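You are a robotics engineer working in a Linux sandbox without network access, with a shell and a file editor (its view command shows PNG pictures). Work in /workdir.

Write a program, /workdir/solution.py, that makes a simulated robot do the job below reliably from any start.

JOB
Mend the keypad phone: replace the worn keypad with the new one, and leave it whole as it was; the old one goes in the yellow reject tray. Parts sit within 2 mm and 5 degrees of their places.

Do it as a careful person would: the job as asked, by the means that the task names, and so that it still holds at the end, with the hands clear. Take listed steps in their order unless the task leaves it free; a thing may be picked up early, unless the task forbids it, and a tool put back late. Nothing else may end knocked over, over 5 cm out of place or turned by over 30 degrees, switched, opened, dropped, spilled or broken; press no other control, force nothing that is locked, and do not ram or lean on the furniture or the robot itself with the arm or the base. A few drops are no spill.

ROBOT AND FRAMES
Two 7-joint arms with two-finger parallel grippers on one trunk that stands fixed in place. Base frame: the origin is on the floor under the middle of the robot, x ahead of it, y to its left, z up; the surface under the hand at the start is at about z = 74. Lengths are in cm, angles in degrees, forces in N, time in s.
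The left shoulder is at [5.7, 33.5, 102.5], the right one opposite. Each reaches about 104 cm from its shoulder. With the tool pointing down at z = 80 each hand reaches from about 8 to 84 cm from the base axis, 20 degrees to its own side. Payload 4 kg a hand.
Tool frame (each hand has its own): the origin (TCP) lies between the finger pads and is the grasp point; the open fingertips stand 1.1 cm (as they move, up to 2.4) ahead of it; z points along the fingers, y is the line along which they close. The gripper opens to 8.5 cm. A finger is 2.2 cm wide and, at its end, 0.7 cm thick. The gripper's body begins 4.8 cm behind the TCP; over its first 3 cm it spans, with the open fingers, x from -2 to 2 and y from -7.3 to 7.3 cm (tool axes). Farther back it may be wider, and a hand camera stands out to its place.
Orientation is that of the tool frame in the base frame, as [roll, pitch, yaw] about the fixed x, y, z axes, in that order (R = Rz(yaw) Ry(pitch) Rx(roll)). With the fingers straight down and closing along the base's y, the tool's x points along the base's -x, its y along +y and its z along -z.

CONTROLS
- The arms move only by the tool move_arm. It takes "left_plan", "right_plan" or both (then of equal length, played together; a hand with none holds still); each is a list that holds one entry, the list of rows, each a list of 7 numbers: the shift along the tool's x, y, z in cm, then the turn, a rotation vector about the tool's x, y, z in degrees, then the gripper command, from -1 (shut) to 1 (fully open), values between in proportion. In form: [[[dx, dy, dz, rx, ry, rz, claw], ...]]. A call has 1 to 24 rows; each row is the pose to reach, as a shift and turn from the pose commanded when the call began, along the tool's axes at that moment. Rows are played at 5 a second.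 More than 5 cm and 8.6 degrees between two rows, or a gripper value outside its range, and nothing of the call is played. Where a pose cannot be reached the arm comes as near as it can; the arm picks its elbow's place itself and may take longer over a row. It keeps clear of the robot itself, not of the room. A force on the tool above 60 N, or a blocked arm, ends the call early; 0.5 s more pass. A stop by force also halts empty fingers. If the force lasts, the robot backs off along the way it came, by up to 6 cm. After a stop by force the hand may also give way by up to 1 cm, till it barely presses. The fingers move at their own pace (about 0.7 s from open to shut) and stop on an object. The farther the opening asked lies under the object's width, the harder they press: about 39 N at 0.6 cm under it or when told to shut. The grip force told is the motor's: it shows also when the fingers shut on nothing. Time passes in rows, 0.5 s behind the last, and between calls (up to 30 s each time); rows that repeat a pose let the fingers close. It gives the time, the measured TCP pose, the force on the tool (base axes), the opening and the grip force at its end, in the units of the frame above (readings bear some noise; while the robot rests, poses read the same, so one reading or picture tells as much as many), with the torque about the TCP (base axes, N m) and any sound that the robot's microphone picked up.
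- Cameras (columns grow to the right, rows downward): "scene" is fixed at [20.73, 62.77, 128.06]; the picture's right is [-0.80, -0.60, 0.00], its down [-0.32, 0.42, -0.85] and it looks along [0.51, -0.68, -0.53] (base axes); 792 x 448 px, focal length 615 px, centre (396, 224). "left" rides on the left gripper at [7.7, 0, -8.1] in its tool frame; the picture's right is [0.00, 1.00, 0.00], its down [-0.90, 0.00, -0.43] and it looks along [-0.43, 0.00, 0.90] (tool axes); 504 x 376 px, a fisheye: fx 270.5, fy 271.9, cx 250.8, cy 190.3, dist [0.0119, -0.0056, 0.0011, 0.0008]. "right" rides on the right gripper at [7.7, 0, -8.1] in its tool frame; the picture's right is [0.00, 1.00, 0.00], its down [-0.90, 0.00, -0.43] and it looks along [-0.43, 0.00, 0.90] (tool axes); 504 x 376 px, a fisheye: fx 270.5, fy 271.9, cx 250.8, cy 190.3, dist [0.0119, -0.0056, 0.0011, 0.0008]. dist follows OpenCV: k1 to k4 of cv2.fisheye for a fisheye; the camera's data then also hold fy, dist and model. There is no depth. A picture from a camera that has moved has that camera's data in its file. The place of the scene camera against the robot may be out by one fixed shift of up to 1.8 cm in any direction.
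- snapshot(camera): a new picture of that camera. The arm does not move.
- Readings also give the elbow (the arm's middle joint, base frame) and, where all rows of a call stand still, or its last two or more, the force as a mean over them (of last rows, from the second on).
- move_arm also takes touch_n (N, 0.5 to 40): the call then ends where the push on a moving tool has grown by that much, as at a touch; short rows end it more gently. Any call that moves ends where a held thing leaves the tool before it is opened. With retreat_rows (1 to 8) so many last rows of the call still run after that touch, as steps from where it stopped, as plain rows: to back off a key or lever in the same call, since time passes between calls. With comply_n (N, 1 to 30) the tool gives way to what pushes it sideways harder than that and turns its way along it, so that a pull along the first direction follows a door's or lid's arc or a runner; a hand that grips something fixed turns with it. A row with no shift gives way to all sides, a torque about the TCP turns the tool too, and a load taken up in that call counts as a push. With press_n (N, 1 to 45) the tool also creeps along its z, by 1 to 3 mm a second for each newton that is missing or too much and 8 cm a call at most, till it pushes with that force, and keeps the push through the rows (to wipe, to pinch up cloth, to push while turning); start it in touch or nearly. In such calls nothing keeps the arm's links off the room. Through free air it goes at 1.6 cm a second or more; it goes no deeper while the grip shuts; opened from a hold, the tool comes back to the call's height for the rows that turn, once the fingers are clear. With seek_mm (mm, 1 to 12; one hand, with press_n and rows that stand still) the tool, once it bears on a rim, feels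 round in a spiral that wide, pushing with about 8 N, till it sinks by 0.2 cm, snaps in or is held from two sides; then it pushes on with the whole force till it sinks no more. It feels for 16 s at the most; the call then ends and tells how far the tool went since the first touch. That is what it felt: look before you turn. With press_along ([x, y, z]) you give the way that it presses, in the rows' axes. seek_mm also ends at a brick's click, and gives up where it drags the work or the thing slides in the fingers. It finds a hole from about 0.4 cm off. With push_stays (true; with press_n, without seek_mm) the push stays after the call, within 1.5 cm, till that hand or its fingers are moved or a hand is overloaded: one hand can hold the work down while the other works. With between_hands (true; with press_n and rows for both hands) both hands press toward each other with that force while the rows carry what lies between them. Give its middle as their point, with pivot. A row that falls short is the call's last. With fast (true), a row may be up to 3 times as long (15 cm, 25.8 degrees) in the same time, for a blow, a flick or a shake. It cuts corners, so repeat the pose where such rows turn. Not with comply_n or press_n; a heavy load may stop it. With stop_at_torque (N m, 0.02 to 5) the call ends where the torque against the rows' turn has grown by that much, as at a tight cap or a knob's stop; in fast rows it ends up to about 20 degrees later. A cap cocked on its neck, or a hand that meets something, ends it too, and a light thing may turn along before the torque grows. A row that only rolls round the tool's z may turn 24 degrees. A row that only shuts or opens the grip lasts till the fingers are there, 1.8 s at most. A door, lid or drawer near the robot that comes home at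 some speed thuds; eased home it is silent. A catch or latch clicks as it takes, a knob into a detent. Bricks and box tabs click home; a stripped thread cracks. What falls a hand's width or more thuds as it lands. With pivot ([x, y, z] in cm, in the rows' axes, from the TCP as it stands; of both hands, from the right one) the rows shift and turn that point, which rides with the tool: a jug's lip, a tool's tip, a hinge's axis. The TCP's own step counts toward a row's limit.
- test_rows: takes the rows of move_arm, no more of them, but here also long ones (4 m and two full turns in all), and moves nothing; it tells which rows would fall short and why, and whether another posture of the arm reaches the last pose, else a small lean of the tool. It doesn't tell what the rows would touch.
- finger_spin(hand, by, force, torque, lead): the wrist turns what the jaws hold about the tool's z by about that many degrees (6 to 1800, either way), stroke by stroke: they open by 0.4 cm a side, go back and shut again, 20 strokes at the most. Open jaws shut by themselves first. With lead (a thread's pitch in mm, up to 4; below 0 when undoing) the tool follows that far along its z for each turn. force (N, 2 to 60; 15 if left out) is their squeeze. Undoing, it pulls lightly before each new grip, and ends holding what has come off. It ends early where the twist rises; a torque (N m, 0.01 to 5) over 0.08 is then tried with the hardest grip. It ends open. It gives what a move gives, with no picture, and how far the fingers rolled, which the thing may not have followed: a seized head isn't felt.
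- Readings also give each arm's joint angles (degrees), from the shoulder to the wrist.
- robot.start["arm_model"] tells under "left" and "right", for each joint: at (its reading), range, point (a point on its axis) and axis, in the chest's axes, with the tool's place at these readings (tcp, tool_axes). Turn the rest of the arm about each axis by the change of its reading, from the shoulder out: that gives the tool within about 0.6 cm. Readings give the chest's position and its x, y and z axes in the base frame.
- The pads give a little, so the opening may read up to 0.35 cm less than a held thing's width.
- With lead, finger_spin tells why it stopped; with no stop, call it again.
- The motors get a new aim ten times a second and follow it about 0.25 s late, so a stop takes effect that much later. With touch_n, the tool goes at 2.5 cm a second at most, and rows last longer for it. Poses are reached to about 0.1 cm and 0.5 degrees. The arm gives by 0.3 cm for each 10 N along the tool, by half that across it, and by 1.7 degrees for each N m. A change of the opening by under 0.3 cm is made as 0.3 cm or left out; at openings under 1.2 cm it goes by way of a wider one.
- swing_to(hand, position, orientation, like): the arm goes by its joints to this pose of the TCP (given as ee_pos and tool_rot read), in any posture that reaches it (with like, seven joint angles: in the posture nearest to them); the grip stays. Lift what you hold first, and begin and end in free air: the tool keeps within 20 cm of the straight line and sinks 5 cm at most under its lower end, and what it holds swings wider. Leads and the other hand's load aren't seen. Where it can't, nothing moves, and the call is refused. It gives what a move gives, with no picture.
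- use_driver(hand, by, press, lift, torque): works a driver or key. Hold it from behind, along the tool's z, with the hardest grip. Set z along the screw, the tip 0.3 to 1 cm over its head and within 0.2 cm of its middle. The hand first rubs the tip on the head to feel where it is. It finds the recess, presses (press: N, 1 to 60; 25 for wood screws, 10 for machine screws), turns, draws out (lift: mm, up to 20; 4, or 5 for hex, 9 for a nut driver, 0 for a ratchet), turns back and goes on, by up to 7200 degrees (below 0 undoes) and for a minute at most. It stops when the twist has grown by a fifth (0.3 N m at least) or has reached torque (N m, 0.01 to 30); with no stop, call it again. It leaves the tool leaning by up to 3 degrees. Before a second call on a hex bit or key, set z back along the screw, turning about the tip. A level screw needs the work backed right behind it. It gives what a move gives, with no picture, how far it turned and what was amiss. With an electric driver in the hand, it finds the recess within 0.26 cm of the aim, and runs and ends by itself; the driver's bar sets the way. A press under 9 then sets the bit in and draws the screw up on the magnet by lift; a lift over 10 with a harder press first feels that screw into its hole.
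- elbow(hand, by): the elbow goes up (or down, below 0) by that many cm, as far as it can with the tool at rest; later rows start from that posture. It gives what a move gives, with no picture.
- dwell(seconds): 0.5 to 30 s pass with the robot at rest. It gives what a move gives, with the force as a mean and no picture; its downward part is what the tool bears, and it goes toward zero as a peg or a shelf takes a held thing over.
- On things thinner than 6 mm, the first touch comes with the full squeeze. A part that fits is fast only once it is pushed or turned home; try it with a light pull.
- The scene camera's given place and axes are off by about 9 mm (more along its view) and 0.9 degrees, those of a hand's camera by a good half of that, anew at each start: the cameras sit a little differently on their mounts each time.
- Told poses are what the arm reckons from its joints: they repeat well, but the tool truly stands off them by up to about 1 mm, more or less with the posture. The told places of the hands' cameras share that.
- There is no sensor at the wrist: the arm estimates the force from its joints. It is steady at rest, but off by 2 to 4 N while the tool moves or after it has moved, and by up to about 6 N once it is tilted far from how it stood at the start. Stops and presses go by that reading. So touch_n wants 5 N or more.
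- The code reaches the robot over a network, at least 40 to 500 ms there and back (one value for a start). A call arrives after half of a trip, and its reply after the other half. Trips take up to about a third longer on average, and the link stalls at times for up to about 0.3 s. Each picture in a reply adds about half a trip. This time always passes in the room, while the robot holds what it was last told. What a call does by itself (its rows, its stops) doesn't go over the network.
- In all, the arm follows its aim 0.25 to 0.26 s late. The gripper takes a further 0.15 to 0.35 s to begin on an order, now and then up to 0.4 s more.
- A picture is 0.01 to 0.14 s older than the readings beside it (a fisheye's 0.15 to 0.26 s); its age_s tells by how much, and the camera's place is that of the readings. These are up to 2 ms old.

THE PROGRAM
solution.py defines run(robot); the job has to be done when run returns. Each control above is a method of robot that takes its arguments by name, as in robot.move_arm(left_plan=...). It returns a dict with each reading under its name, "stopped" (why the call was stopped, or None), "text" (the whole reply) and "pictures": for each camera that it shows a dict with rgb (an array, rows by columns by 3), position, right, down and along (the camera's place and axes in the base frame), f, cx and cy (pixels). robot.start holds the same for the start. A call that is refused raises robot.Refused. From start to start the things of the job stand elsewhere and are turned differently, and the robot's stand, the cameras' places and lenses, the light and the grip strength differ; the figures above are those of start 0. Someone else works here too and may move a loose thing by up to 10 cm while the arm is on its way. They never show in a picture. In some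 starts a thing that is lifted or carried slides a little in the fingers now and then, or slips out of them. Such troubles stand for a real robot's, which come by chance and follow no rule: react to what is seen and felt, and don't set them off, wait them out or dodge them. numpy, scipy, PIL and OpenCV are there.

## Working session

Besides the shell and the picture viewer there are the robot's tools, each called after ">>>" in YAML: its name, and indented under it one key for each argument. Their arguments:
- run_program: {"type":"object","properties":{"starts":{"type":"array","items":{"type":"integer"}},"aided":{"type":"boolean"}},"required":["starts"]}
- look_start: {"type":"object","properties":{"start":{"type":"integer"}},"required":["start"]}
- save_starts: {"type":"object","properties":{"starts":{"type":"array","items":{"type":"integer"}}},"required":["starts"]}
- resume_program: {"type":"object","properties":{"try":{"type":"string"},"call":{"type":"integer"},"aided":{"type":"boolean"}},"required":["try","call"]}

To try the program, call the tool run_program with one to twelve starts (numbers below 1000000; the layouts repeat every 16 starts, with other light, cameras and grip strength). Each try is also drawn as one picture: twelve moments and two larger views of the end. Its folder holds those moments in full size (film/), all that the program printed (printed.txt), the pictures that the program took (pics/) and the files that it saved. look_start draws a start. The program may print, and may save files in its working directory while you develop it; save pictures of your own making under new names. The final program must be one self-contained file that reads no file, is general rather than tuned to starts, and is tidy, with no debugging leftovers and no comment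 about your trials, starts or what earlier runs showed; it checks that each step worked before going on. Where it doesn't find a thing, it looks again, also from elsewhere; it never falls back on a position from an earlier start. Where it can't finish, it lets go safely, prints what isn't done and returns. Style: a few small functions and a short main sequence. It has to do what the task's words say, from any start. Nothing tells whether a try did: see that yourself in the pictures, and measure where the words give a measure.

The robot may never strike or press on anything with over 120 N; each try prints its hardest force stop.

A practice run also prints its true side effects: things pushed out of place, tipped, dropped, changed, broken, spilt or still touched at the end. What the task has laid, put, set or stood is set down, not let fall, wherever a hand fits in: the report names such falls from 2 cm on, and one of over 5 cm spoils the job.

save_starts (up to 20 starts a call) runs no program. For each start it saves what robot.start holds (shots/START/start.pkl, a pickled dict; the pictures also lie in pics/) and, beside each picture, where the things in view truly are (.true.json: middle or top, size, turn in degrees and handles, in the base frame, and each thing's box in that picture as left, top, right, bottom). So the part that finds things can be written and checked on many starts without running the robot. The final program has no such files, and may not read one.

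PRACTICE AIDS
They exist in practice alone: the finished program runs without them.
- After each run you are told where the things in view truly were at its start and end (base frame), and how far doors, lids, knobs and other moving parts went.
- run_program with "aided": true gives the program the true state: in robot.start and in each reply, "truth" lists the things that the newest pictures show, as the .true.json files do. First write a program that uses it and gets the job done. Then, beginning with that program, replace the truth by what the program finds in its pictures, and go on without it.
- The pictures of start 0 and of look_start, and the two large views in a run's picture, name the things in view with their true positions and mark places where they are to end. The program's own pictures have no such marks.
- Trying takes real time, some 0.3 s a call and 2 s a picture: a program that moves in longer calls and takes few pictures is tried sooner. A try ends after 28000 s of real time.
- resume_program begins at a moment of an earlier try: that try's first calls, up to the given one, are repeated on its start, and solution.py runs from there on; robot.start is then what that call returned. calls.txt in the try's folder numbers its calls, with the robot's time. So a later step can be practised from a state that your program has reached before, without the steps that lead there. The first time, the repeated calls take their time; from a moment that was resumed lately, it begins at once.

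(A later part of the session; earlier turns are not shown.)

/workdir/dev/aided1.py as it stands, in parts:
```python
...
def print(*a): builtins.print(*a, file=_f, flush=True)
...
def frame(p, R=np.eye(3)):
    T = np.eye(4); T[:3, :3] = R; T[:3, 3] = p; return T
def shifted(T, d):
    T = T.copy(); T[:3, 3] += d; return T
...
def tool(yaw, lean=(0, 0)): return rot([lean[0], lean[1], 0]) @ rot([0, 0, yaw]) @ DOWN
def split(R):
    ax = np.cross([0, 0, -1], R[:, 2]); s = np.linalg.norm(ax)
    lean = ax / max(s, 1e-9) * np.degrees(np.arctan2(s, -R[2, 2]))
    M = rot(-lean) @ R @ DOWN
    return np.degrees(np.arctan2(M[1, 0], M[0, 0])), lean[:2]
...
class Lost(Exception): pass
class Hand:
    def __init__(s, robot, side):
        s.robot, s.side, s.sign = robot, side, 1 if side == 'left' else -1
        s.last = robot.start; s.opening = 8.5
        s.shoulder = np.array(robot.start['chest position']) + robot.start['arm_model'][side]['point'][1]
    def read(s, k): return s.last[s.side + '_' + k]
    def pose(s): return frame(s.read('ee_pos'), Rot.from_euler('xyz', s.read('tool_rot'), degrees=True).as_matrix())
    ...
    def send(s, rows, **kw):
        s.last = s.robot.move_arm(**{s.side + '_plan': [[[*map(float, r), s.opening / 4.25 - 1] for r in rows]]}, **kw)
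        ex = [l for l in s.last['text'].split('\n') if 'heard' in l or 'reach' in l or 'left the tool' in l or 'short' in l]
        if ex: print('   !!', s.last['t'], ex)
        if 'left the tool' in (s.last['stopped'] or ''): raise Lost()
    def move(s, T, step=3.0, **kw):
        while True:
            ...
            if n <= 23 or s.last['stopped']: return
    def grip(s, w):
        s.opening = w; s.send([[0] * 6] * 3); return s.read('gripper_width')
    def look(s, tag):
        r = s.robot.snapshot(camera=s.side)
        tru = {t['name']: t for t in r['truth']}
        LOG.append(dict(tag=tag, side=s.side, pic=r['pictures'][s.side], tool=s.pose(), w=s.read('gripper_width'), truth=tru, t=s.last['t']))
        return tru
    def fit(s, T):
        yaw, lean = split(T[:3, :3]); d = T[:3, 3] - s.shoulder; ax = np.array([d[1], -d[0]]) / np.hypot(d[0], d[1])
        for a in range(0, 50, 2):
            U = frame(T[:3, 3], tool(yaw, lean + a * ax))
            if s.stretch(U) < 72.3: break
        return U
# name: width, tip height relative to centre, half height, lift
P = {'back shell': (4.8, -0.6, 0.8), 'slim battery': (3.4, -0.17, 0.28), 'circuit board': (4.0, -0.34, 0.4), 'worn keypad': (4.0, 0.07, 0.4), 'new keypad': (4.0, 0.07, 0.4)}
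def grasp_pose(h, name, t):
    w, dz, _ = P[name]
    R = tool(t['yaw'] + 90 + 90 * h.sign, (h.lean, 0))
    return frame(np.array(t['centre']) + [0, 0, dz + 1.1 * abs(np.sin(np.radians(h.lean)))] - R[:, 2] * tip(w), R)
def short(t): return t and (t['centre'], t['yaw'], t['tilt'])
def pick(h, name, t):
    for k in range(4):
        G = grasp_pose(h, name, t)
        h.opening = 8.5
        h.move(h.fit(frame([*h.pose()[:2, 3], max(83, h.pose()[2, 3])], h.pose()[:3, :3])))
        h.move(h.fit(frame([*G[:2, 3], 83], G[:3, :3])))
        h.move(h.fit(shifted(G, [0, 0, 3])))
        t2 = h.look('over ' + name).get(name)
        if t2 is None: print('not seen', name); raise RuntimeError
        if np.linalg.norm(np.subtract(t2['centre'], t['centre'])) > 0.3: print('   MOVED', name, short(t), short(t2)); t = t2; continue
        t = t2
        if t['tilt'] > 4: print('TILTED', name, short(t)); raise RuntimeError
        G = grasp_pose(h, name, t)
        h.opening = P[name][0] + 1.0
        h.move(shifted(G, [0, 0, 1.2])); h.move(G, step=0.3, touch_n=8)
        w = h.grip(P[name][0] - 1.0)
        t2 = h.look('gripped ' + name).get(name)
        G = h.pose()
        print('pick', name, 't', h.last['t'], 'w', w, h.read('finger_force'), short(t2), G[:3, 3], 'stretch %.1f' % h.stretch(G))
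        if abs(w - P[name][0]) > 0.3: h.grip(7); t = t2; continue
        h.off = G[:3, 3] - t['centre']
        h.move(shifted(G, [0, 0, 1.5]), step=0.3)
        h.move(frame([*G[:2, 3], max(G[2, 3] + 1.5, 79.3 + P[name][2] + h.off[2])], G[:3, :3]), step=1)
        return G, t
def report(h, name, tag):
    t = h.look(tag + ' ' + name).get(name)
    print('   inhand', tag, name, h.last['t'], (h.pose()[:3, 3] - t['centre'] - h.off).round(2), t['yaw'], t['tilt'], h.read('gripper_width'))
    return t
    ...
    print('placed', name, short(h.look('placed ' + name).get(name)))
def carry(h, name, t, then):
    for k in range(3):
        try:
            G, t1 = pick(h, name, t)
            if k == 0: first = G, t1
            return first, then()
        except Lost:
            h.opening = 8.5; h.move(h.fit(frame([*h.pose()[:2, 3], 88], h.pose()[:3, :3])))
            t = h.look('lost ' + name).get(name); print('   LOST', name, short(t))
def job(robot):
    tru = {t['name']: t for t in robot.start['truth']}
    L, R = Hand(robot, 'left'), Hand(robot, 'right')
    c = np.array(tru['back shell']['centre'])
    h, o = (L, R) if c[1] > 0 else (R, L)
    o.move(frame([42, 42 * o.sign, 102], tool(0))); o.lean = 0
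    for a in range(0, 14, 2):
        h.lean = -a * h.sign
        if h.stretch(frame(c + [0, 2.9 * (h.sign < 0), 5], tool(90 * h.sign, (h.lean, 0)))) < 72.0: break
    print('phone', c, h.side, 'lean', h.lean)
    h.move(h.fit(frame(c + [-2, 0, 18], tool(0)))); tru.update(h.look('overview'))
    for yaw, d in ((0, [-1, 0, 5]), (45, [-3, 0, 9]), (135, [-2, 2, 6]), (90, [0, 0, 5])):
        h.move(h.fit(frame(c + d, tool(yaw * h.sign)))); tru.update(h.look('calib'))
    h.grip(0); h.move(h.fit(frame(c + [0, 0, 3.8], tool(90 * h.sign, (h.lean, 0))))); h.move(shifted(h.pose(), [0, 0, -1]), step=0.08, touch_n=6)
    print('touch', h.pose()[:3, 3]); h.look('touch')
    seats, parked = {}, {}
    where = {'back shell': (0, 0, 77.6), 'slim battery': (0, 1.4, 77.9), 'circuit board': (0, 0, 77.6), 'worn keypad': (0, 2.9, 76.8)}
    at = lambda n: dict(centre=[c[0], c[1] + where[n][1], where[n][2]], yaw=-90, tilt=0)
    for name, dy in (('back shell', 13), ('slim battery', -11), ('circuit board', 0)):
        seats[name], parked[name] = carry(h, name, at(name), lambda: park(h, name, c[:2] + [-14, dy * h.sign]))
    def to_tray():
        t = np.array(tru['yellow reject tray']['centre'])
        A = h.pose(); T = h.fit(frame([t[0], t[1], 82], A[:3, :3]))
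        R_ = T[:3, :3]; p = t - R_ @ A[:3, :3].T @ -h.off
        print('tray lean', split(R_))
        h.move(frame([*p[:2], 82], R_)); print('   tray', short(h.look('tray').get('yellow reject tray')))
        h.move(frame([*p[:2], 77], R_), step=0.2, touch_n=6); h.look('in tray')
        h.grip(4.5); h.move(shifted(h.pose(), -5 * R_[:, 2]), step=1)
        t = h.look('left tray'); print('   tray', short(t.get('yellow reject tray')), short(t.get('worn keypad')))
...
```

View /workdir/v/a.png

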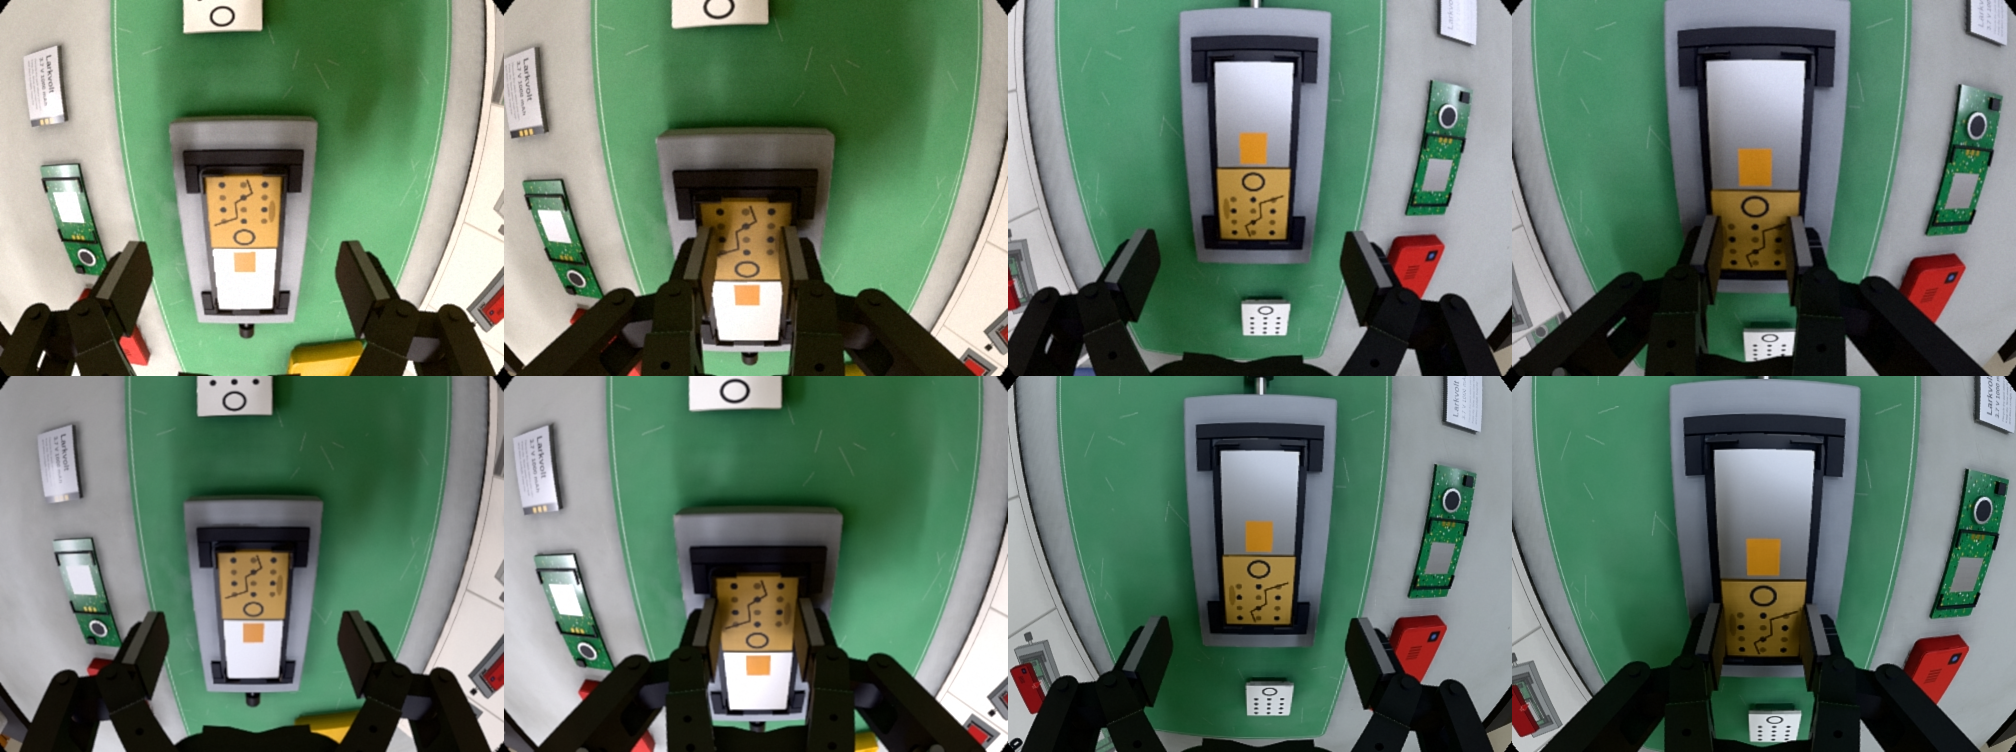

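```bash
cd /workdir; ls runs/016_start8; head -5 runs/016_start8/calls.txt; awk '$0 ~ /t *=? *(9[5-9]|10[0-3])\./' runs/016_start8/calls.txt | cut -c1-300 | head -20; sed -n 70,90p runs/016_start8/calls.txt | cut -c1-250
```

```text
calls.txt
film
film.png
log.pkl
log.txt
pics
printed.txt
solution.py
1 2.6 s move_arm
2 5.1 s move_arm
3 5.3 s snapshot
4 7.3 s move_arm
5 7.5 s snapshot
70 97.2 s snapshot
71 98.4 s move_arm
72 100.1 s move_arm
73 102.0 s move_arm
74 102.2 s snapshot
75 104.2 s move_arm
76 105.5 s move_arm
77 106.6 s move_arm
78 107.7 s move_arm
79 107.9 s snapshot
80 109.1 s move_arm
81 111.0 s move_arm
82 112.7 s move_arm
83 112.9 s snapshot
84 114.9 s move_arm
85 116.2 s move_arm
86 117.3 s move_arm
87 118.3 s move_arm
88 118.5 s snapshot
89 119.7 s move_arm
90 121.4 s move_arm
```

```bash
cd /workdir; sed -n '1,/^# name: width/p' dev/aided1.py | sed 's/^_f = .*//; s/^def print.*//' > dev/base2.py; cat dev/base2.py > solution.py; cat >> solution.py <<'E'
def run(robot):
    h = Hand(robot, 'right')
    R = tool(-90)
    G = frame([65.5, -5.6, 79.13], R)
    def rep(tag): print(tag, h.last['t'], h.pose()[:3,3], h.read('gripper_width'), h.read('ft_force'), h.last['stopped'])
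    h.opening = 5.0
    h.move(shifted(G, [0, 0, 1.2])); rep('hover')
    h.move(G, step=0.3, touch_n=8); rep('down'); print(h.last['text'][:700])
    h.move(G, step=0.3, touch_n=8); rep('down2')
    h.move(shifted(G, [0, 0, 1.2])); rep('hover')
    h.move(G, step=0.3, touch_n=8); rep('down')
    h.move(shifted(G, [0, 0, 1.2])); rep('hover')
    h.move(G, step=0.3); rep('down plain')
    h.move(shifted(G, [0, 0, 1.2])); rep('hover')
    h.move(shifted(G, [0,0,-0.5]), step=0.1, touch_n=8); rep('down deep')
    h.move(shifted(G, [0, 0, 1.2])); rep('hover')
    h.grip(4.6)
    h.move(shifted(G, [0,0,-0.5]), step=0.1, touch_n=8); rep('down deep 4.6')
    h.move(shifted(G, [0, 0, 1.2])); rep('hover')
    h.grip(5.6)
    h.move(shifted(G, [0,0,-0.5]), step=0.1, touch_n=8); rep('down deep 5.6')
E
```

```text
(no output)
```

>>> resume_program:
  try: "016_start8"
  call: 69

```text
start 8: the program ran to its end; ended at 126 s after 15 calls; force stops 0; side effects: none; picture: runs/017_start8/film.png
truly, at the start (base frame, cm): new keypad middle [64.5, 6.5, 75.7], turned -90.0 degrees; front shell middle [65.5, -8.5, 77.0], turned -90.0 degrees; back shell middle [65.5, -8.5, 77.6], turned -90.0 degrees; tray top [74.0, -27.5, 75.0], turned -90.0 degrees; phone vice middle [65.5, -9.7, 75.7], turned -90.0 degrees; yellow reject tray middle [74.0, -27.5, 75.7], turned -90.0 degrees; green job board middle [68.5, -8.5, 74.6], turned -90.0 degrees
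truly, at the end (base frame, cm): new keypad middle [64.5, 6.5, 75.7], turned -90.0 degrees; circuit board middle [51.6, -8.5, 74.4], turned -90.0 degrees; slim battery middle [51.6, 2.5, 74.3], turned -90.0 degrees; front shell middle [65.5, -8.5, 77.0], turned -90.0 degrees; back shell middle [51.6, -21.6, 74.8], turned -90.0 degrees; worn keypad middle [65.5, -5.6, 76.8], turned -90.0 degrees; tray top [74.0, -27.5, 75.0], turned -90.0 degrees; phone vice middle [65.5, -9.7, 75.7], turned -90.0 degrees; green job board middle [68.5, -8.5, 74.6], turned -90.0 degrees; yellow reject tray middle [74.0, -27.5, 75.7], turned -90.0 degrees; keypad leaflet middle [93.4, -7.9, 87.3], turned -89.0 degrees; microfibre cloth middle [43.3, 56.2, 75.8], its own corners [[40.5, 59.6, 74.1], [36.1, 49.6, 74.1], [41.4, 49.8, 74.1], [54.2, 63.7, 74.1]], 35% lying open
hover 98.1 [65.59 -5.55 80.3 ] 5.0 [0.8, -1.4, 1.3] None
down 99.8 [65.5  -5.6  79.16] 5.0 [1.3, -0.6, 0.3] None
t: 99.8
left_ee_pos: [42.02, 42.0, 102.02]
left_tool_rot: [180.0, 0.1, 179.9]
left_ft_force: [0.3, -0.4, 1.3]
left_moment: [0.08, -0.01, 0.07]
left_gripper_width: 8.53
left_finger_force: 0.1
left_joint angles: [-59.4, 19.6, -60.2, 98.5, 17.8, 72.3, 175.3]
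left_elbow: [12.2, 45.08, 142.28]
right_ee_pos: [65.5, -5.6, 79.16]
right_tool_rot: [180.0, 0.1, 90.0]
right_ft_force: [1.3, -0.6, 0.3]
right_moment: [0.16, 0.18, 0.05]
right_gripper_width: 5.0
right_finger_force: 0.1
right_joint angles: [13.3, 64.9, -32.0, 52.0, 30.8, 70.0, 50.3]
right_elbow: [43.08, -24.93, 120.58]
right joints allow a turn about the tool's z of: [260.0, -130.0]
chest position: [-0.0, 0.0, 102.47]
chest axes: [[1.0, 0.0, 
down2 100.9 [65.49 -5.6  79.17] 5.0 [1.4, -0.6, 0.3] None
hover 102.0 [65.49 -5.65 80.32] 5.0 [1.3, -0.7, 0.6] None
down 103.7 [65.48 -5.57 79.14] 5.0 [-0.4, -0.3, 0.7] None
hover 104.8 [65.49 -5.59 80.31] 5.0 [-0.1, -0.9, -0.1] None
down plain 106.5 [65.53 -5.61 79.13] 5.0 [-0.2, -0.6, 1.4] None
hover 107.6 [65.5  -5.62 80.36] 5.0 [0.3, -0.8, 0.5] None
down deep 112.2 [65.5  -5.57 78.71] 5.0 [-0.3, -1.0, 2.8] None
hover 113.3 [65.5  -5.64 80.16] 5.0 [0.6, -0.5, -0.5] None
down deep 4.6 118.9 [65.56 -5.57 78.8 ] 4.59 [-0.4, -0.9, 4.4] None
hover 120.0 [65.45 -5.63 80.09] 4.59 [-0.7, -0.7, 0.9] None
down deep 5.6 125.6 [65.51 -5.54 78.56] 5.59 [1.7, -1.2, 0.3] None
```

```bash
cd /workdir; cat dev/base2.py > solution.py; cat >> solution.py <<'E'
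def run(robot):
    h = Hand(robot, 'right')
    R = tool(-90)
    def rep(tag): print(tag, h.last['t'], h.pose()[:3,3], h.read('gripper_width'), h.read('finger_force'), h.read('ft_force'), h.last['stopped'])
    for z in (79.05, 78.95, 78.85, 78.75):
        G = frame([65.5, -5.6, z], R)
        h.opening = 4.7
        h.move(shifted(G, [0, 0, 1.2]))
        h.move(G, step=0.3); rep('down %.2f' % z)
        h.grip(3.0); rep('   grip')
        h.move(shifted(G, [0, 0, 0.15]), step=0.3); rep('   lift')
        t = {t['name']: t for t in robot.snapshot(camera='right')['truth']}['worn keypad']; print('   ', t['centre'], t['yaw'], t['tilt'])
        h.move(G); h.grip(4.7)
    h.move(shifted(G, [0, 0, 4]))
    for z in (78.0, 77.9, 77.8, 77.7, 77.5, 77.2):
        G = frame([64.5, 6.5, z], R)
        h.opening = 5.0
        h.move(shifted(G, [0, 0, 4])); h.move(shifted(G, [0, 0, 1.2]))
        h.move(G, step=0.3); rep('down %.2f' % z)
        h.grip(3.0); rep('   grip')
        t = {t['name']: t for t in robot.snapshot(camera='right')['truth']}['new keypad']; print('   ', t['centre'], t['yaw'], t['tilt'])
        h.grip(5.0)
E
```

```text
(no output)
```

>>> resume_program:
  try: "016_start8"
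  call: 69
  aided: true

```text
start 8: the program ran to its end; ended at 187 s after 65 calls; force stops 0; side effects: none; picture: runs/018_start8/film.png
truly, at the start (base frame, cm): new keypad middle [64.5, 6.5, 75.7], turned -90.0 degrees; front shell middle [65.5, -8.5, 77.0], turned -90.0 degrees; back shell middle [65.5, -8.5, 77.6], turned -90.0 degrees; tray top [74.0, -27.5, 75.0], turned -90.0 degrees; phone vice middle [65.5, -9.7, 75.7], turned -90.0 degrees; yellow reject tray middle [74.0, -27.5, 75.7], turned -90.0 degrees; green job board middle [68.5, -8.5, 74.6], turned -90.0 degrees
truly, at the end (base frame, cm): new keypad middle [64.6, 6.5, 75.7], turned -90.0 degrees; circuit board middle [51.6, -8.5, 74.4], turned -90.0 degrees; slim battery middle [51.6, 2.5, 74.3], turned -90.0 degrees; front shell middle [65.5, -8.5, 77.0], turned -90.0 degrees; back shell middle [51.6, -21.6, 74.8], turned -90.0 degrees; worn keypad middle [65.5, -5.6, 76.8], turned -90.0 degrees; tray top [74.0, -27.5, 75.0], turned -90.0 degrees; phone vice middle [65.5, -9.7, 75.7], turned -90.0 degrees; green job board middle [68.5, -8.5, 74.6], turned -90.0 degrees; microfibre cloth middle [43.3, 56.2, 75.8], its own corners [[40.5, 59.6, 74.1], [36.1, 49.6, 74.1], [41.4, 49.8, 74.1], [54.2, 63.7, 74.1]], 35% lying open; keypad leaflet middle [93.4, -7.9, 87.3], turned -89.0 degrees; yellow reject tray middle [74.0, -27.5, 75.7], turned -90.0 degrees; shop t-shirt middle [77.8, 44.9, 74.2], its own corners (two of the hem, then the upper outer ends) [[94.4, 68.1, 74.2], [61.1, 68.1, 74.2], [52.5, 33.4, 74.3], [103.0, 33.4, 74.3]], the middle of its top edge [77.8, 24.6, 74.2], 100% lying open
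down 79.05 99.8 [65.54 -5.6  79.07] 4.67 0.1 [1.0, 0.6, 0.5] None
   grip 102.2 [65.54 -5.59 79.08] 3.89 35.0 [0.9, 0.5, 0.4] None
   lift 103.3 [65.43 -5.58 79.18] 3.89 35.3 [1.4, 0.6, -1.8] None
    [65.5, -5.5, 76.9] -90.0 1
down 78.95 109.4 [65.46 -5.6  78.87] 4.72 0.0 [0.1, 0.2, 1.6] None
   grip 111.6 [65.44 -5.58 78.97] 3.83 33.8 [0.3, -1.0, 1.2] None
   lift 112.7 [65.56 -5.62 79.09] 3.83 34.4 [-0.6, 0.0, 0.8] None
    [65.6, -5.6, 76.9] -90.0 0
down 78.85 118.9 [65.46 -5.62 78.78] 4.72 0.1 [-0.3, 0.3, -0.6] None
   grip 121.0 [65.46 -5.59 78.96] 3.83 34.2 [-2.8, -0.4, 3.8] None
   lift 122.1 [65.51 -5.61 78.96] 3.83 34.2 [-1.9, -0.6, 2.6] None
    [65.6, -5.5, 76.8] -90.0 0
down 78.75 128.3 [65.43 -5.55 78.75] 4.72 0.1 [0.6, -0.4, 1.5] None
   grip 130.7 [65.44 -5.56 78.97] 3.83 34.4 [-0.5, -0.2, 4.2] None
   lift 131.8 [65.45 -5.56 78.96] 3.83 34.4 [-2.2, -0.4, 5.9] None
    [65.5, -5.5, 76.8] -90.0 0
down 78.00 141.3 [64.48  6.51 78.04] 5.05 0.0 [1.0, -1.6, 2.1] None
   grip 143.0 [64.54  6.56 78.26] 3.05 0.4 [2.0, -0.1, 4.9] None
    [64.5, 6.5, 75.7] -90.0 0
down 77.90 149.1 [64.54  6.49 77.97] 5.05 0.1 [0.9, -0.4, 0.5] None
   grip 151.3 [64.56  6.56 78.23] 3.05 0.1 [1.5, -0.8, 4.2] None
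    [64.5, 6.5, 75.7] -90.0 0
down 77.80 157.4 [64.53  6.59 77.8 ] 5.05 0.1 [1.0, -0.2, 0.9] None
   grip 159.8 [64.53  6.54 77.93] 3.83 35.0 [1.1, -0.6, 4.6] None
    [64.5, 6.5, 75.7] -90.0 0
down 77.70 165.9 [64.5   6.56 77.83] 5.05 0.0 [1.9, 0.4, 0.5] None
   grip 168.1 [64.52  6.56 77.89] 3.83 34.9 [2.3, 0.8, 2.1] None
    [64.5, 6.5, 75.7] -90.0 0
down 77.50 174.2 [64.61  6.49 77.56] 5.05 0.0 [1.3, -0.9, 0.5] None
   grip 176.6 [64.61  6.53 77.62] 3.83 34.7 [0.8, -1.1, 3.0] None
    [64.6, 6.5, 75.7] -90.0 1
down 77.20 182.7 [64.43  6.47 77.17] 5.05 0.1 [0.5, 0.0, -0.4] None
   grip 185.1 [64.57  6.4  77.22] 3.83 31.4 [0.7, -0.2, 0.6] None
    [64.6, 6.5, 75.7] -90.0 0
```

```bash
cd /workdir; python -c "
import pickle,numpy as np
for s in range(16):
    d=pickle.load(open(f'shots/{s}/start.pkl','rb'))
    if s==0: print({k:v for k,v in d['arm_model']['left'].items()}); print(d['arm_model']['right']['range']); print(d.keys())
    print(s, d['left_ee_pos'], d['left_tool_rot'], d['left_joint angles'], d['right_ee_pos'], d['right_joint angles'])
"; cut -c1-400 runs/016_start3/log.txt | head -8
```

```text
{'at': [-32.7, 18.42, -52.72, 83.07, 14.59, 85.74, 160.32], 'range': [[-175.0, 175.0], [-126.0, 126.0], [-175.0, 175.0], [2.0, 145.0], [-175.0, 175.0], [-117.0, 117.0], [-175.0, 175.0]], 'point': [[6.0, 33.0, -12.84], [5.71, 33.45, 0.0], [10.96, 37.58, 19.96], [16.36, 40.59, 40.08], [35.73, 33.0, 38.67], [45.67, 29.43, 37.87], [45.65, 29.42, 21.12]], 'axis': [[0.0, 0.0, -1.0], [-0.5403, 0.8415, 0.0], [0.2659, 0.1707, 0.9488], [0.308, 0.9176, -0.2514], [0.9389, -0.3358, -0.0755], [0.3368, 0.9416, -0.0002], [-0.0011, 0.0002, -1.0]], 'slides': [False, False, False, False, False, False, False], 'tcp': [45.63, 29.42, 6.92], 'tool_axes': [[-1.0, 0.0, 0.0011], [0.0, 1.0,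 0.0002], [-0.0011, 0.0002, -1.0]]}
[[-175.0, 175.0], [-126.0, 126.0], [-175.0, 175.0], [2.0, 145.0], [-175.0, 175.0], [-117.0, 117.0], [-175.0, 175.0]]
dict_keys(['stopped', 'text', 't', 'left_ee_pos', 'left_tool_rot', 'left_ft_force', 'left_moment', 'left_gripper_width', 'left_finger_force', 'left_joint angles', 'left_elbow', 'right_ee_pos', 'right_tool_rot', 'right_ft_force', 'right_moment', 'right_gripper_width', 'right_finger_force', 'right_joint angles', 'right_elbow', 'chest position', 'chest axes', 'pictures', 'arm_model'])
0 [45.62, 29.45, 109.4] [180.0, -0.1, -180.0] [-32.7, 18.4, -52.7, 83.1, 14.6, 85.7, 160.3] [52.79, -12.92, 102.87] [1.7, 33.4, -39.1, 71.2, 20.4, 82.2, 141.3]
1 [50.28, 20.58, 101.14] [-180.0, 0.0, 179.9] [-16.5, 31.3, -52.7, 83.7, 25.0, 77.4, 142.5] [50.15, -20.94, 104.12] [-17.7, 30.2, -54.7, 80.1, 24.4, 82.1, 143.4]
2 [51.44, 17.68, 100.49] [-180.0, 0.0, -179.9] [-9.9, 32.9, -48.4, 80.5, 24.6, 77.4, 140.8] [50.55, -19.97, 104.42] [-15.9, 31.0, -54.7, 78.4, 25.0, 83.1, 142.3]
3 [51.03, 41.18, 104.94] [180.0, 0.0, -179.9] [26.3, 27.8, 59.5, 81.5, -23.9, 84.0, -147.4] [44.74, -10.49, 109.2] [14.0, 20.4, -24.1, 74.8, 8.2, 86.4, 142.8]
4 [50.87, 19.12, 102.85] [-179.9, 0.1, 180.0] [-6.5, 27.5, -37.8, 79.8, 16.7, 78.2, 148.5] [48.85, -23.91, 106.55] [-27.8, 31.4, -67.8, 80.2, 28.9, 87.2, 141.7]
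5 [52.58, 27.66, 99.61] [180.0, 0.0, -179.9] [-22.4, 31.6, -47.3, 83.9, 23.6, 74.8, 153.1] [51.06, -18.56, 103.13] [-11.1, 30.8, -48.6, 78.4, 22.9, 80.8, 143.0]
6 [53.18, 11.23, 100.02] [180.0, 0.0, 180.0] [6.4, 34.7, -33.4, 72.5, 18.7, 78.1, 141.2] [50.28, -30.5, 100.2] [-37.0, 36.8, -69.1, 87.8, 34.7, 79.6, 145.2]
7 [47.33, 26.68, 107.84] [-180.0, 0.0, -179.9] [-13.7, 17.4, -30.9, 82.4, 8.9, 82.6, 162.8] [42.93, -16.33, 108.82] [-8.1, 17.7, -44.7, 83.0, 12.5, 84.4, 143.6]
8 [51.27, 17.92, 101.43] [179.9, 0.1, 179.9] [-7.6, 30.6, -43.2, 79.9, 21.0, 77.6, 144.1] [48.29, -24.99, 99.5] [-31.2, 35.7, -69.7, 91.2, 34.1, 77.4, 137.3]
9 [48.6, 24.39, 106.49] [179.9, -0.1, -180.0] [-19.6, 23.5, -47.0, 81.1, 17.2, 82.8, 152.8] [52.36, -14.24, 103.16] [-0.6, 32.2, -39.9, 72.7, 20.1, 81.9, 142.6]
10 [50.88, 18.97, 102.91] [179.9, 0.0, 180.0] [-7.1, 28.1, -39.6, 79.4, 17.8, 78.9, 147.4] [51.59, -17.07, 99.27] [-7.9, 33.2, -45.7, 81.4, 23.9, 75.3, 140.9]
11 [53.74, 32.39, 99.45] [-180.0, 0.0, -179.9] [-26.3, 32.1, -44.9, 82.3, 22.9, 74.9, 159.8] [52.83, -12.7, 101.44] [2.7, 33.7, -37.3, 72.7, 20.0, 79.9, 141.3]
12 [47.68, 26.16, 104.89] [-180.0, 0.0, -179.9] [139.7, -46.1, 83.0, 88.6, 46.0, 96.0, 126.4] [44.17, -12.74, 106.92] [1.3, 20.9, -38.9, 81.2, 13.1, 82.3, 140.1]
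13 [44.29, 12.43, 107.24] [180.0, 0.0, 179.9] [9.6, 19.2, -26.7, 80.5, 8.6, 82.3, 143.9] [50.72, -19.48, 103.57] [-13.3, 30.3, -50.3, 79.0, 23.1, 81.3, 143.5]
14 [51.16, 18.42, 101.25] [-180.0, 0.0, -179.9] [-6.1, 29.2, -38.9, 80.8, 18.4, 76.4, 146.4] [48.3, -24.9, 102.82] [-30.9, 33.0, -69.3, 87.0, 31.0, 81.5, 140.1]
15 [53.86, 32.15, 99.77] [180.0, 0.1, 179.9] [36.8, 34.2, 61.1, 84.4, -30.1, 79.0, -154.2] [52.99, -11.98, 100.16] [5.0, 34.1, -34.1, 73.5, 18.8, 77.9, 141.6]
phone [60.5 11.5 77.6] left lean 0
   !! 9.9 ['left hand out of reach, approached as far as the arm can: row 3 (row 3: joint 7 at its end (1 is at the shoulder); short by 0.3 cm and 3.0 degrees)']
   !! 10.9 ['left hand out of reach, approached as far as the arm can: row 1 (row 1: joint 7 at its end (1 is at the shoulder); short by 0.1 cm and 8.0 degrees)']
   !! 11.8 ['left hand out of reach, approached as far as the arm can: row 1 (row 1: joint 7 at its end (1 is at the shoulder); short by 0.3 cm and 8.0 degrees)']
   !! 14.9 ['left hand out of reach, approached as far as the arm can: row 1 (row 1: joint 7 at its end (1 is at the shoulder); short by 0.4 cm and 8.0 degrees)']
touch [58.66 11.48 83.29]
   !! 21.0 ['left hand out of reach, approached as far as the arm can: row 1 (row 1: joint 7 at its end (1 is at the shoulder); short by 0.3 cm and 8.0 degrees)']
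   !! 21.8 ['left hand out of reach, approached as far as the arm can: row 1 (row 1: joint 7 at its end (1 is at the shoulder); short by 0.2 cm and 8.0 degrees)']
```

```bash
cd /workdir; python - <<'E'
s=open('dev/aided1.py').read()
s=s.replace("'worn keypad': (4.0, 0.07, 0.4), 'new keypad': (4.0, 0.07, 0.4)}","'worn keypad': (4.0, -0.02, 0.4), 'new keypad': (4.0, -0.04, 0.4)}")
s=s.replace("[0, 0, dz + 1.1 * abs","[0, 0, dz + h.dz + 1.1 * abs")
s=s.replace("s.last = robot.start; s.opening = 8.5","s.last = robot.start; s.opening = 8.5; s.dz = 0")
s=s.replace("""    def grip(s, w):""","""    def swing(s, T):
        yaw = split(T[:3, :3])[0] * s.sign
        try:
            s.last = s.robot.swing_to(hand=s.side, position=T[:3, 3].tolist(), orientation=Rot.from_matrix(T[:3, :3]).as_euler('xyz', degrees=True).tolist(), like=[-10, 30, -45, 80, 20, 80, 145 - yaw])
            print('swing', s.side, s.last['t'], s.read('joint angles'), s.last['stopped'])
        except s.robot.Refused as e:
            print('swing refused', e); s.move(T)
    def grip(s, w):""")
s=s.replace("o.move(frame([42, 42 * o.sign, 102], tool(0))); o.lean = 0","o.swing(frame([42, 42 * o.sign, 102], tool(0))); o.lean = 0")
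s=s.replace("h.move(h.fit(frame(c + [-2, 0, 18], tool(0)))); tru","h.swing(h.fit(frame(c + [-2, 0, 18], tool(0)))); tru")
s=s.replace("print('touch', h.pose()[:3, 3]); h.look('touch')","h.dz = h.pose()[2, 3] + 0.05 - 80.82 - 1.1 * abs(np.sin(np.radians(h.lean))); print('touch', h.pose()[:3, 3], h.read('ft_force'), h.dz); h.look('touch')")
s=s.replace("        w = h.grip(P[name][0] - 1.0)\n","        h.look('at ' + name); w = h.grip(P[name][0] - 1.0)\n")
s=s.replace("        h.move(shifted(G, [0, 0, 1.5]), step=0.3)\n","        h.move(shifted(G, [0, 0, 1.5]), step=0.3); report(h, name, 'lifted')\n")
s=s.replace("h.opening = P[name][0] + 1.0\n","h.opening = P[name][0] + 0.8\n")
s=s.replace("print('   tray', short(h.look('tray').get('yellow reject tray')))","report(h, 'worn keypad', 'tray')")
s=s.replace("print('   LOST', name, short(t))","print('   LOST', name, h.last['t'], short(t))\n            if name == 'worn keypad' and t and t['centre'][1] < -10 + first[0][1, 3] and t['centre'][2] > 75.3: return first, None")
s=s.replace("""            G, t1 = pick(h, name, t)
            if k == 0: first = G, t1
""","""            first = first or (grasp_pose(h, name, t), t)
            G, t1 = pick(h, name, t)
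            if k == 0: first = G, t1
""").replace("def carry(h, name, t, then):\n","def carry(h, name, t, then):\n    first = None\n")
s=s.replace("raise Lost()","print('   at', s.pose()[:3, 3]); raise Lost()")
s=s.replace("if 'left the tool' in (s.last['stopped'] or ''): print","if 'left the tool' in (s.last['stopped'] or ''):\n            print")
open('dev/aided2.py','w').write(s); open('solution.py','w').write(s)
E
python -c "import ast;ast.parse(open('/workdir/solution.py').read())"
```

```text
(no output)
```

>>> run_program:
  starts: [3,7,8,9,10,12,13,14,15,22,16,17]
  aided: true

```text
start 3: the program ran to its end; ended at 263 s after 203 calls; force stops 0; side effects: none; picture: runs/019_start3/film.png
truly, at the start (base frame, cm): new keypad middle [59.5, 26.5, 75.7], turned -90.0 degrees; front shell middle [60.5, 11.5, 77.0], turned -90.0 degrees; back shell middle [60.5, 11.5, 77.6], turned -90.0 degrees; tray top [69.0, -7.5, 75.0], turned -90.0 degrees; yellow reject tray middle [69.0, -7.5, 75.7], turned -90.0 degrees; phone vice middle [60.5, 10.3, 75.7], turned -90.0 degrees; green job board middle [63.5, 11.5, 74.6], turned -90.0 degrees; shop t-shirt middle [72.8, 64.9, 74.2], its own corners (two of the hem, then the upper outer ends) [[89.4, 88.1, 74.2], [56.1, 88.1, 74.2], [47.5, 53.4, 74.3], [98.0, 53.4, 74.3]], the middle of its top edge [72.8, 44.6, 74.2], 100% lying open
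truly, at the end (base frame, cm): front shell middle [60.5, 11.5, 77.0], turned -90.0 degrees; back shell middle [60.5, 11.5, 77.6], turned -90.0 degrees; worn keypad middle [68.9, -7.6, 75.4], turned -90.0 degrees; tray top [68.8, -7.5, 75.0], turned -90.0 degrees; phone vice middle [60.5, 10.3, 75.7], turned -90.0 degrees; green job board middle [63.5, 11.5, 74.6], turned -90.0 degrees; yellow reject tray middle [68.8, -7.5, 75.7], turned -90.0 degrees; keypad leaflet middle [88.4, 13.0, 87.3], turned -91.0 degrees

start 7: the program ran to its end; ended at 290 s after 206 calls; force stops 0; side effects: none; picture: runs/019_start7/film.png
truly, at the start (base frame, cm): new keypad middle [64.5, 21.5, 75.7], turned -90.0 degrees; front shell middle [65.5, 6.5, 77.0], turned -90.0 degrees; back shell middle [65.5, 6.5, 77.6], turned -90.0 degrees; tray top [74.0, -12.5, 75.0], turned -90.0 degrees; phone vice middle [65.5, 5.3, 75.7], turned -90.0 degrees; green job board middle [68.5, 6.5, 74.6], turned -90.0 degrees
truly, at the end (base frame, cm): front shell middle [65.5, 6.5, 77.0], turned -90.0 degrees; back shell middle [65.5, 6.5, 77.6], turned -90.0 degrees; worn keypad middle [73.9, -12.5, 75.4], turned -89.0 degrees; tray top [73.7, -12.4, 75.0], turned -89.0 degrees; phone vice middle [65.5, 5.3, 75.7], turned -90.0 degrees; green job board middle [68.5, 6.5, 74.6], turned -90.0 degrees; yellow reject tray middle [73.7, -12.4, 75.7], turned -89.0 degrees; keypad leaflet middle [92.9, 0.3, 87.3], turned -95.0 degrees

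start 8: the program ran to its end; ended at 285 s after 213 calls; force stops 0; side effects: none; picture: runs/019_start8/film.png
truly, at the start (base frame, cm): new keypad middle [64.5, 6.5, 75.7], turned -90.0 degrees; front shell middle [65.5, -8.5, 77.0], turned -90.0 degrees; back shell middle [65.5, -8.5, 77.6], turned -90.0 degrees; tray top [74.0, -27.5, 75.0], turned -90.0 degrees; phone vice middle [65.5, -9.7, 75.7], turned -90.0 degrees; yellow reject tray middle [74.0, -27.5, 75.7], turned -90.0 degrees; green job board middle [68.5, -8.5, 74.6], turned -90.0 degrees
truly, at the end (base frame, cm): new keypad middle [65.6, -5.6, 76.8], turned -90.0 degrees; front shell middle [65.5, -8.5, 77.0], turned -90.0 degrees; back shell middle [65.5, -8.5, 77.6], turned -90.0 degrees; worn keypad middle [74.0, -27.5, 75.4], turned -90.0 degrees; tray top [74.0, -27.5, 75.0], turned -90.0 degrees; phone vice middle [65.5, -9.7, 75.7], turned -90.0 degrees; green job board middle [68.5, -8.5, 74.6], turned -90.0 degrees; yellow reject tray middle [74.0, -27.5, 75.7], turned -90.0 degrees; keypad leaflet middle [93.4, -7.9, 87.3], turned -89.0 degrees; microfibre cloth middle [43.3, 56.2, 75.8], its own corners [[40.5, 59.6, 74.1], [36.1, 49.6, 74.1], [41.4, 49.8, 74.1], [54.2, 63.7, 74.1]], 35% lying open

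start 9: the program ran to its end; ended at 238 s after 194 calls; force stops 0; side effects: none; picture: runs/019_start9/film.png
truly, at the start (base frame, cm): new keypad middle [64.5, 21.5, 75.7], turned -90.0 degrees; front shell middle [65.5, 6.5, 77.0], turned -90.0 degrees; back shell middle [65.5, 6.5, 77.6], turned -90.0 degrees; tray top [74.0, -12.5, 75.0], turned -90.0 degrees; yellow reject tray middle [74.0, -12.5, 75.7], turned -90.0 degrees; phone vice middle [65.5, 5.3, 75.7], turned -90.0 degrees; green job board middle [68.5, 6.5, 74.6], turned -90.0 degrees
truly, at the end (base frame, cm): front shell middle [65.5, 6.5, 77.0], turned -90.0 degrees; back shell middle [65.5, 6.5, 77.6], turned -90.0 degrees; worn keypad middle [73.9, -12.6, 75.4], turned -90.0 degrees; tray top [73.7, -12.4, 75.0], turned -89.0 degrees; phone vice middle [65.5, 5.3, 75.7], turned -90.0 degrees; green job board middle [68.5, 6.5, 74.6], turned -90.0 degrees; yellow reject tray middle [73.7, -12.4, 75.7], turned -89.0 degrees; keypad leaflet middle [93.5, 10.7, 87.3], turned -93.0 degrees

start 10: the program ran to its end; ended at 250 s after 191 calls; force stops 0; side effects: none; picture: runs/019_start10/film.png
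truly, at the start (base frame, cm): new keypad middle [64.5, 16.5, 75.7], turned -90.0 degrees; front shell middle [65.5, 1.5, 77.0], turned -90.0 degrees; back shell middle [65.5, 1.5, 77.6], turned -90.0 degrees; tray top [74.0, -17.5, 75.0], turned -90.0 degrees; yellow reject tray middle [74.0, -17.5, 75.7], turned -90.0 degrees; phone vice middle [65.5, 0.3, 75.7], turned -90.0 degrees; green job board middle [68.5, 1.5, 74.6], turned -90.0 degrees
truly, at the end (base frame, cm): front shell middle [65.5, 1.5, 77.0], turned -90.0 degrees; back shell middle [65.5, 1.5, 77.6], turned -90.0 degrees; worn keypad middle [73.7, -17.6, 75.4], turned -91.0 degrees; tray top [73.5, -17.4, 75.0], turned -90.0 degrees; phone vice middle [65.5, 0.3, 75.7], turned -90.0 degrees; green job board middle [68.5, 1.5, 74.6], turned -90.0 degrees; yellow reject tray middle [73.5, -17.4, 75.7], turned -90.0 degrees; keypad leaflet middle [92.7, 10.7, 87.3], turned -85.0 degrees

start 12: the program ran to its end; ended at 272 s after 203 calls; force stops 0; side effects: none; picture: runs/019_start12/film.png
truly, at the start (base frame, cm): new keypad middle [64.5, 16.5, 75.7], turned -90.0 degrees; front shell middle [65.5, 1.5, 77.0], turned -90.0 degrees; back shell middle [65.5, 1.5, 77.6], turned -90.0 degrees; tray top [74.0, -17.5, 75.0], turned -90.0 degrees; phone vice middle [65.5, 0.3, 75.7], turned -90.0 degrees; green job board middle [68.5, 1.5, 74.6], turned -90.0 degrees; yellow reject tray middle [74.0, -17.5, 75.7], turned -90.0 degrees
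truly, at the end (base frame, cm): front shell middle [65.5, 1.5, 77.0], turned -90.0 degrees; back shell middle [65.5, 1.5, 77.6], turned -90.0 degrees; worn keypad middle [73.9, -17.6, 75.4], turned -90.0 degrees; tray top [73.6, -17.4, 75.0], turned -89.0 degrees; phone vice middle [65.5, 0.3, 75.7], turned -90.0 degrees; green job board middle [68.5, 1.5, 74.6], turned -90.0 degrees; yellow reject tray middle [73.6, -17.4, 75.7], turned -89.0 degrees; keypad leaflet middle [93.1, -4.5, 87.3], turned -86.0 degrees

start 13: the program ran to its end; ended at 359 s after 224 calls; force stops 0; side effects: none; picture: runs/019_start13/film.png
truly, at the start (base frame, cm): new keypad middle [69.5, 11.5, 75.7], turned -90.0 degrees; front shell middle [70.5, -3.5, 77.0], turned -90.0 degrees; back shell middle [70.5, -3.5, 77.6], turned -90.0 degrees; tray top [79.0, -22.5, 75.0], turned -90.0 degrees; phone vice middle [70.5, -4.7, 75.7], turned -90.0 degrees; yellow reject tray middle [79.0, -22.5, 75.7], turned -90.0 degrees; green job board middle [73.5, -3.5, 74.6], turned -90.0 degrees
truly, at the end (base frame, cm): new keypad middle [70.5, -0.6, 76.8], turned -90.0 degrees; circuit board middle [70.5, -3.5, 77.6], turned -90.0 degrees; slim battery middle [70.5, -2.1, 77.9], turned -90.0 degrees; front shell middle [70.5, -3.5, 77.0], turned -90.0 degrees; back shell middle [70.5, -3.5, 77.6], turned -90.0 degrees; worn keypad middle [79.1, -22.5, 75.4], turned -90.0 degrees; tray top [79.0, -22.5, 75.0], turned -90.0 degrees; phone vice middle [70.5, -4.7, 75.7], turned -90.0 degrees; green job board middle [73.5, -3.5, 74.6], turned -90.0 degrees; yellow reject tray middle [79.0, -22.5, 75.7], turned -90.0 degrees; keypad leaflet middle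 [98.3, 1.7, 87.3], turned -94.0 degrees

start 14: the program ran to its end; ended at 244 s after 191 calls; force stops 0; side effects: none; picture: runs/019_start14/film.png
truly, at the start (base frame, cm): new keypad middle [64.5, 16.5, 75.7], turned -90.0 degrees; front shell middle [65.5, 1.5, 77.0], turned -90.0 degrees; back shell middle [65.5, 1.5, 77.6], turned -90.0 degrees; tray top [74.0, -17.5, 75.0], turned -90.0 degrees; phone vice middle [65.5, 0.3, 75.7], turned -90.0 degrees; green job board middle [68.5, 1.5, 74.6], turned -90.0 degrees; yellow reject tray middle [74.0, -17.5, 75.7], turned -90.0 degrees
truly, at the end (base frame, cm): front shell middle [65.5, 1.5, 77.0], turned -90.0 degrees; back shell middle [65.5, 1.5, 77.6], turned -90.0 degrees; worn keypad middle [73.7, -17.5, 75.4], turned -89.0 degrees; tray top [73.4, -17.3, 75.0], turned -88.0 degrees; phone vice middle [65.5, 0.3, 75.7], turned -90.0 degrees; green job board middle [68.5, 1.5, 74.6], turned -90.0 degrees; yellow reject tray middle [73.4, -17.3, 75.7], turned -88.0 degrees; keypad leaflet middle [92.9, -7.6, 87.3], turned -84.0 degrees

start 15: the program ran to its end; ended at 280 s after 209 calls; force stops 0; side effects: none; picture: runs/019_start15/film.png
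truly, at the start (base frame, cm): new keypad middle [69.5, 26.5, 75.7], turned -90.0 degrees; front shell middle [70.5, 11.5, 77.0], turned -90.0 degrees; back shell middle [70.5, 11.5, 77.6], turned -90.0 degrees; tray top [79.0, -7.5, 75.0], turned -90.0 degrees; phone vice middle [70.5, 10.3, 75.7], turned -90.0 degrees; yellow reject tray middle [79.0, -7.5, 75.7], turned -90.0 degrees; green job board middle [73.5, 11.5, 74.6], turned -90.0 degrees
truly, at the end (base frame, cm): front shell middle [70.5, 11.5, 77.0], turned -90.0 degrees; back shell middle [70.5, 11.5, 77.6], turned -90.0 degrees; worn keypad middle [78.8, -7.6, 75.4], turned -90.0 degrees; tray top [78.6, -7.4, 75.0], turned -89.0 degrees; phone vice middle [70.5, 10.3, 75.7], turned -90.0 degrees; green job board middle [73.5, 11.5, 74.6], turned -90.0 degrees; yellow reject tray middle [78.6, -7.4, 75.7], turned -89.0 degrees; keypad leaflet middle [96.9, 17.1, 87.3], turned -88.0 degrees

start 22: the program ran to its end; ended at 282 s after 218 calls; force stops 0; side effects: none; picture: runs/019_start22/film.png
truly, at the start (base frame, cm): new keypad middle [59.5, 6.5, 75.7], turned -90.0 degrees; front shell middle [60.5, -8.5, 77.0], turned -90.0 degrees; back shell middle [60.5, -8.5, 77.6], turned -90.0 degrees; tray top [69.0, -27.5, 75.0], turned -90.0 degrees; yellow reject tray middle [69.0, -27.5, 75.7], turned -90.0 degrees; phone vice middle [60.5, -9.7, 75.7], turned -90.0 degrees; green job board middle [63.5, -8.5, 74.6], turned -90.0 degrees
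truly, at the end (base frame, cm): new keypad middle [60.6, -5.6, 76.8], turned -90.0 degrees; front shell middle [60.5, -8.5, 77.0], turned -90.0 degrees; back shell middle [60.5, -8.5, 77.6], turned -90.0 degrees; worn keypad middle [69.0, -27.3, 75.4], turned -90.0 degrees; tray top [69.0, -27.5, 75.0], turned -90.0 degrees; phone vice middle [60.5, -9.7, 75.7], turned -90.0 degrees; green job board middle [63.5, -8.5, 74.6], turned -90.0 degrees; yellow reject tray middle [69.0, -27.5, 75.7], turned -90.0 degrees; keypad leaflet middle [87.4, -17.3, 87.3], turned -92.0 degrees; microfibre cloth middle [38.3, 56.2, 75.8], its own corners [[35.5, 59.6, 74.1], [31.1, 49.6, 74.1], [36.4, 49.7, 74.1], [49.2, 63.7, 74.1]], 35% lying open; shop t-shirt middle [72.8, 44.9, 74.2], its own corners (two of the hem, then the upper outer ends) [[89.4, 68.1, 74.2], [56.1, 68.1, 74.2], [47.5, 33.4, 74.3], [98.0, 33.4, 74.3]], the middle of its top edge [72.8, 24.6, 74.2], 100% lying open

start 16: the program ran to its end; ended at 281 s after 203 calls; force stops 0; side effects: none; picture: runs/019_start16/film.png
truly, at the start (base frame, cm): new keypad middle [59.5, 26.5, 75.7], turned -90.0 degrees; front shell middle [60.5, 11.5, 77.0], turned -90.0 degrees; back shell middle [60.5, 11.5, 77.6], turned -90.0 degrees; tray top [69.0, -7.5, 75.0], turned -90.0 degrees; phone vice middle [60.5, 10.3, 75.7], turned -90.0 degrees; yellow reject tray middle [69.0, -7.5, 75.7], turned -90.0 degrees; green job board middle [63.5, 11.5, 74.6], turned -90.0 degrees
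truly, at the end (base frame, cm): front shell middle [60.5, 11.5, 77.0], turned -90.0 degrees; back shell middle [60.5, 11.5, 77.6], turned -90.0 degrees; worn keypad middle [69.0, -7.6, 75.4], turned -91.0 degrees; tray top [68.9, -7.5, 75.0], turned -90.0 degrees; phone vice middle [60.5, 10.3, 75.7], turned -90.0 degrees; green job board middle [63.5, 11.5, 74.6], turned -90.0 degrees; yellow reject tray middle [68.9, -7.5, 75.7], turned -90.0 degrees; keypad leaflet middle [87.7, 13.2, 87.3], turned -88.0 degrees

start 17: the program ran to its end; ended at 312 s after 219 calls; force stops 0; side effects: none; picture: runs/019_start17/film.png
truly, at the start (base frame, cm): new keypad middle [69.5, 11.5, 75.7], turned -90.0 degrees; front shell middle [70.5, -3.5, 77.0], turned -90.0 degrees; back shell middle [70.5, -3.5, 77.6], turned -90.0 degrees; tray top [79.0, -22.5, 75.0], turned -90.0 degrees; phone vice middle [70.5, -4.7, 75.7], turned -90.0 degrees; green job board middle [73.5, -3.5, 74.6], turned -90.0 degrees; yellow reject tray middle [79.0, -22.5, 75.7], turned -90.0 degrees
truly, at the end (base frame, cm): new keypad middle [70.6, -0.6, 76.8], turned -90.0 degrees; circuit board middle [70.6, -3.5, 77.6], turned -90.0 degrees; slim battery middle [70.6, -2.0, 77.9], turned -90.0 degrees; front shell middle [70.5, -3.5, 77.0], turned -90.0 degrees; back shell middle [70.5, -3.5, 77.6], turned -90.0 degrees; worn keypad middle [79.4, -22.4, 75.4], turned -90.0 degrees; tray top [79.1, -22.5, 75.0], turned -90.0 degrees; phone vice middle [70.5, -4.7, 75.7], turned -90.0 degrees; green job board middle [73.5, -3.5, 74.6], turned -90.0 degrees; yellow reject tray middle [79.1, -22.5, 75.7], turned -90.0 degrees; keypad leaflet middle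 [95.9, 0.1, 87.3], turned -90.0 degrees; microfibre cloth middle [48.3, 61.2, 75.8], its own corners [[45.5, 64.6, 74.1], [41.1, 54.6, 74.1], [46.4, 54.8, 74.1], [59.2, 68.7, 74.1]], 35% lying open
```

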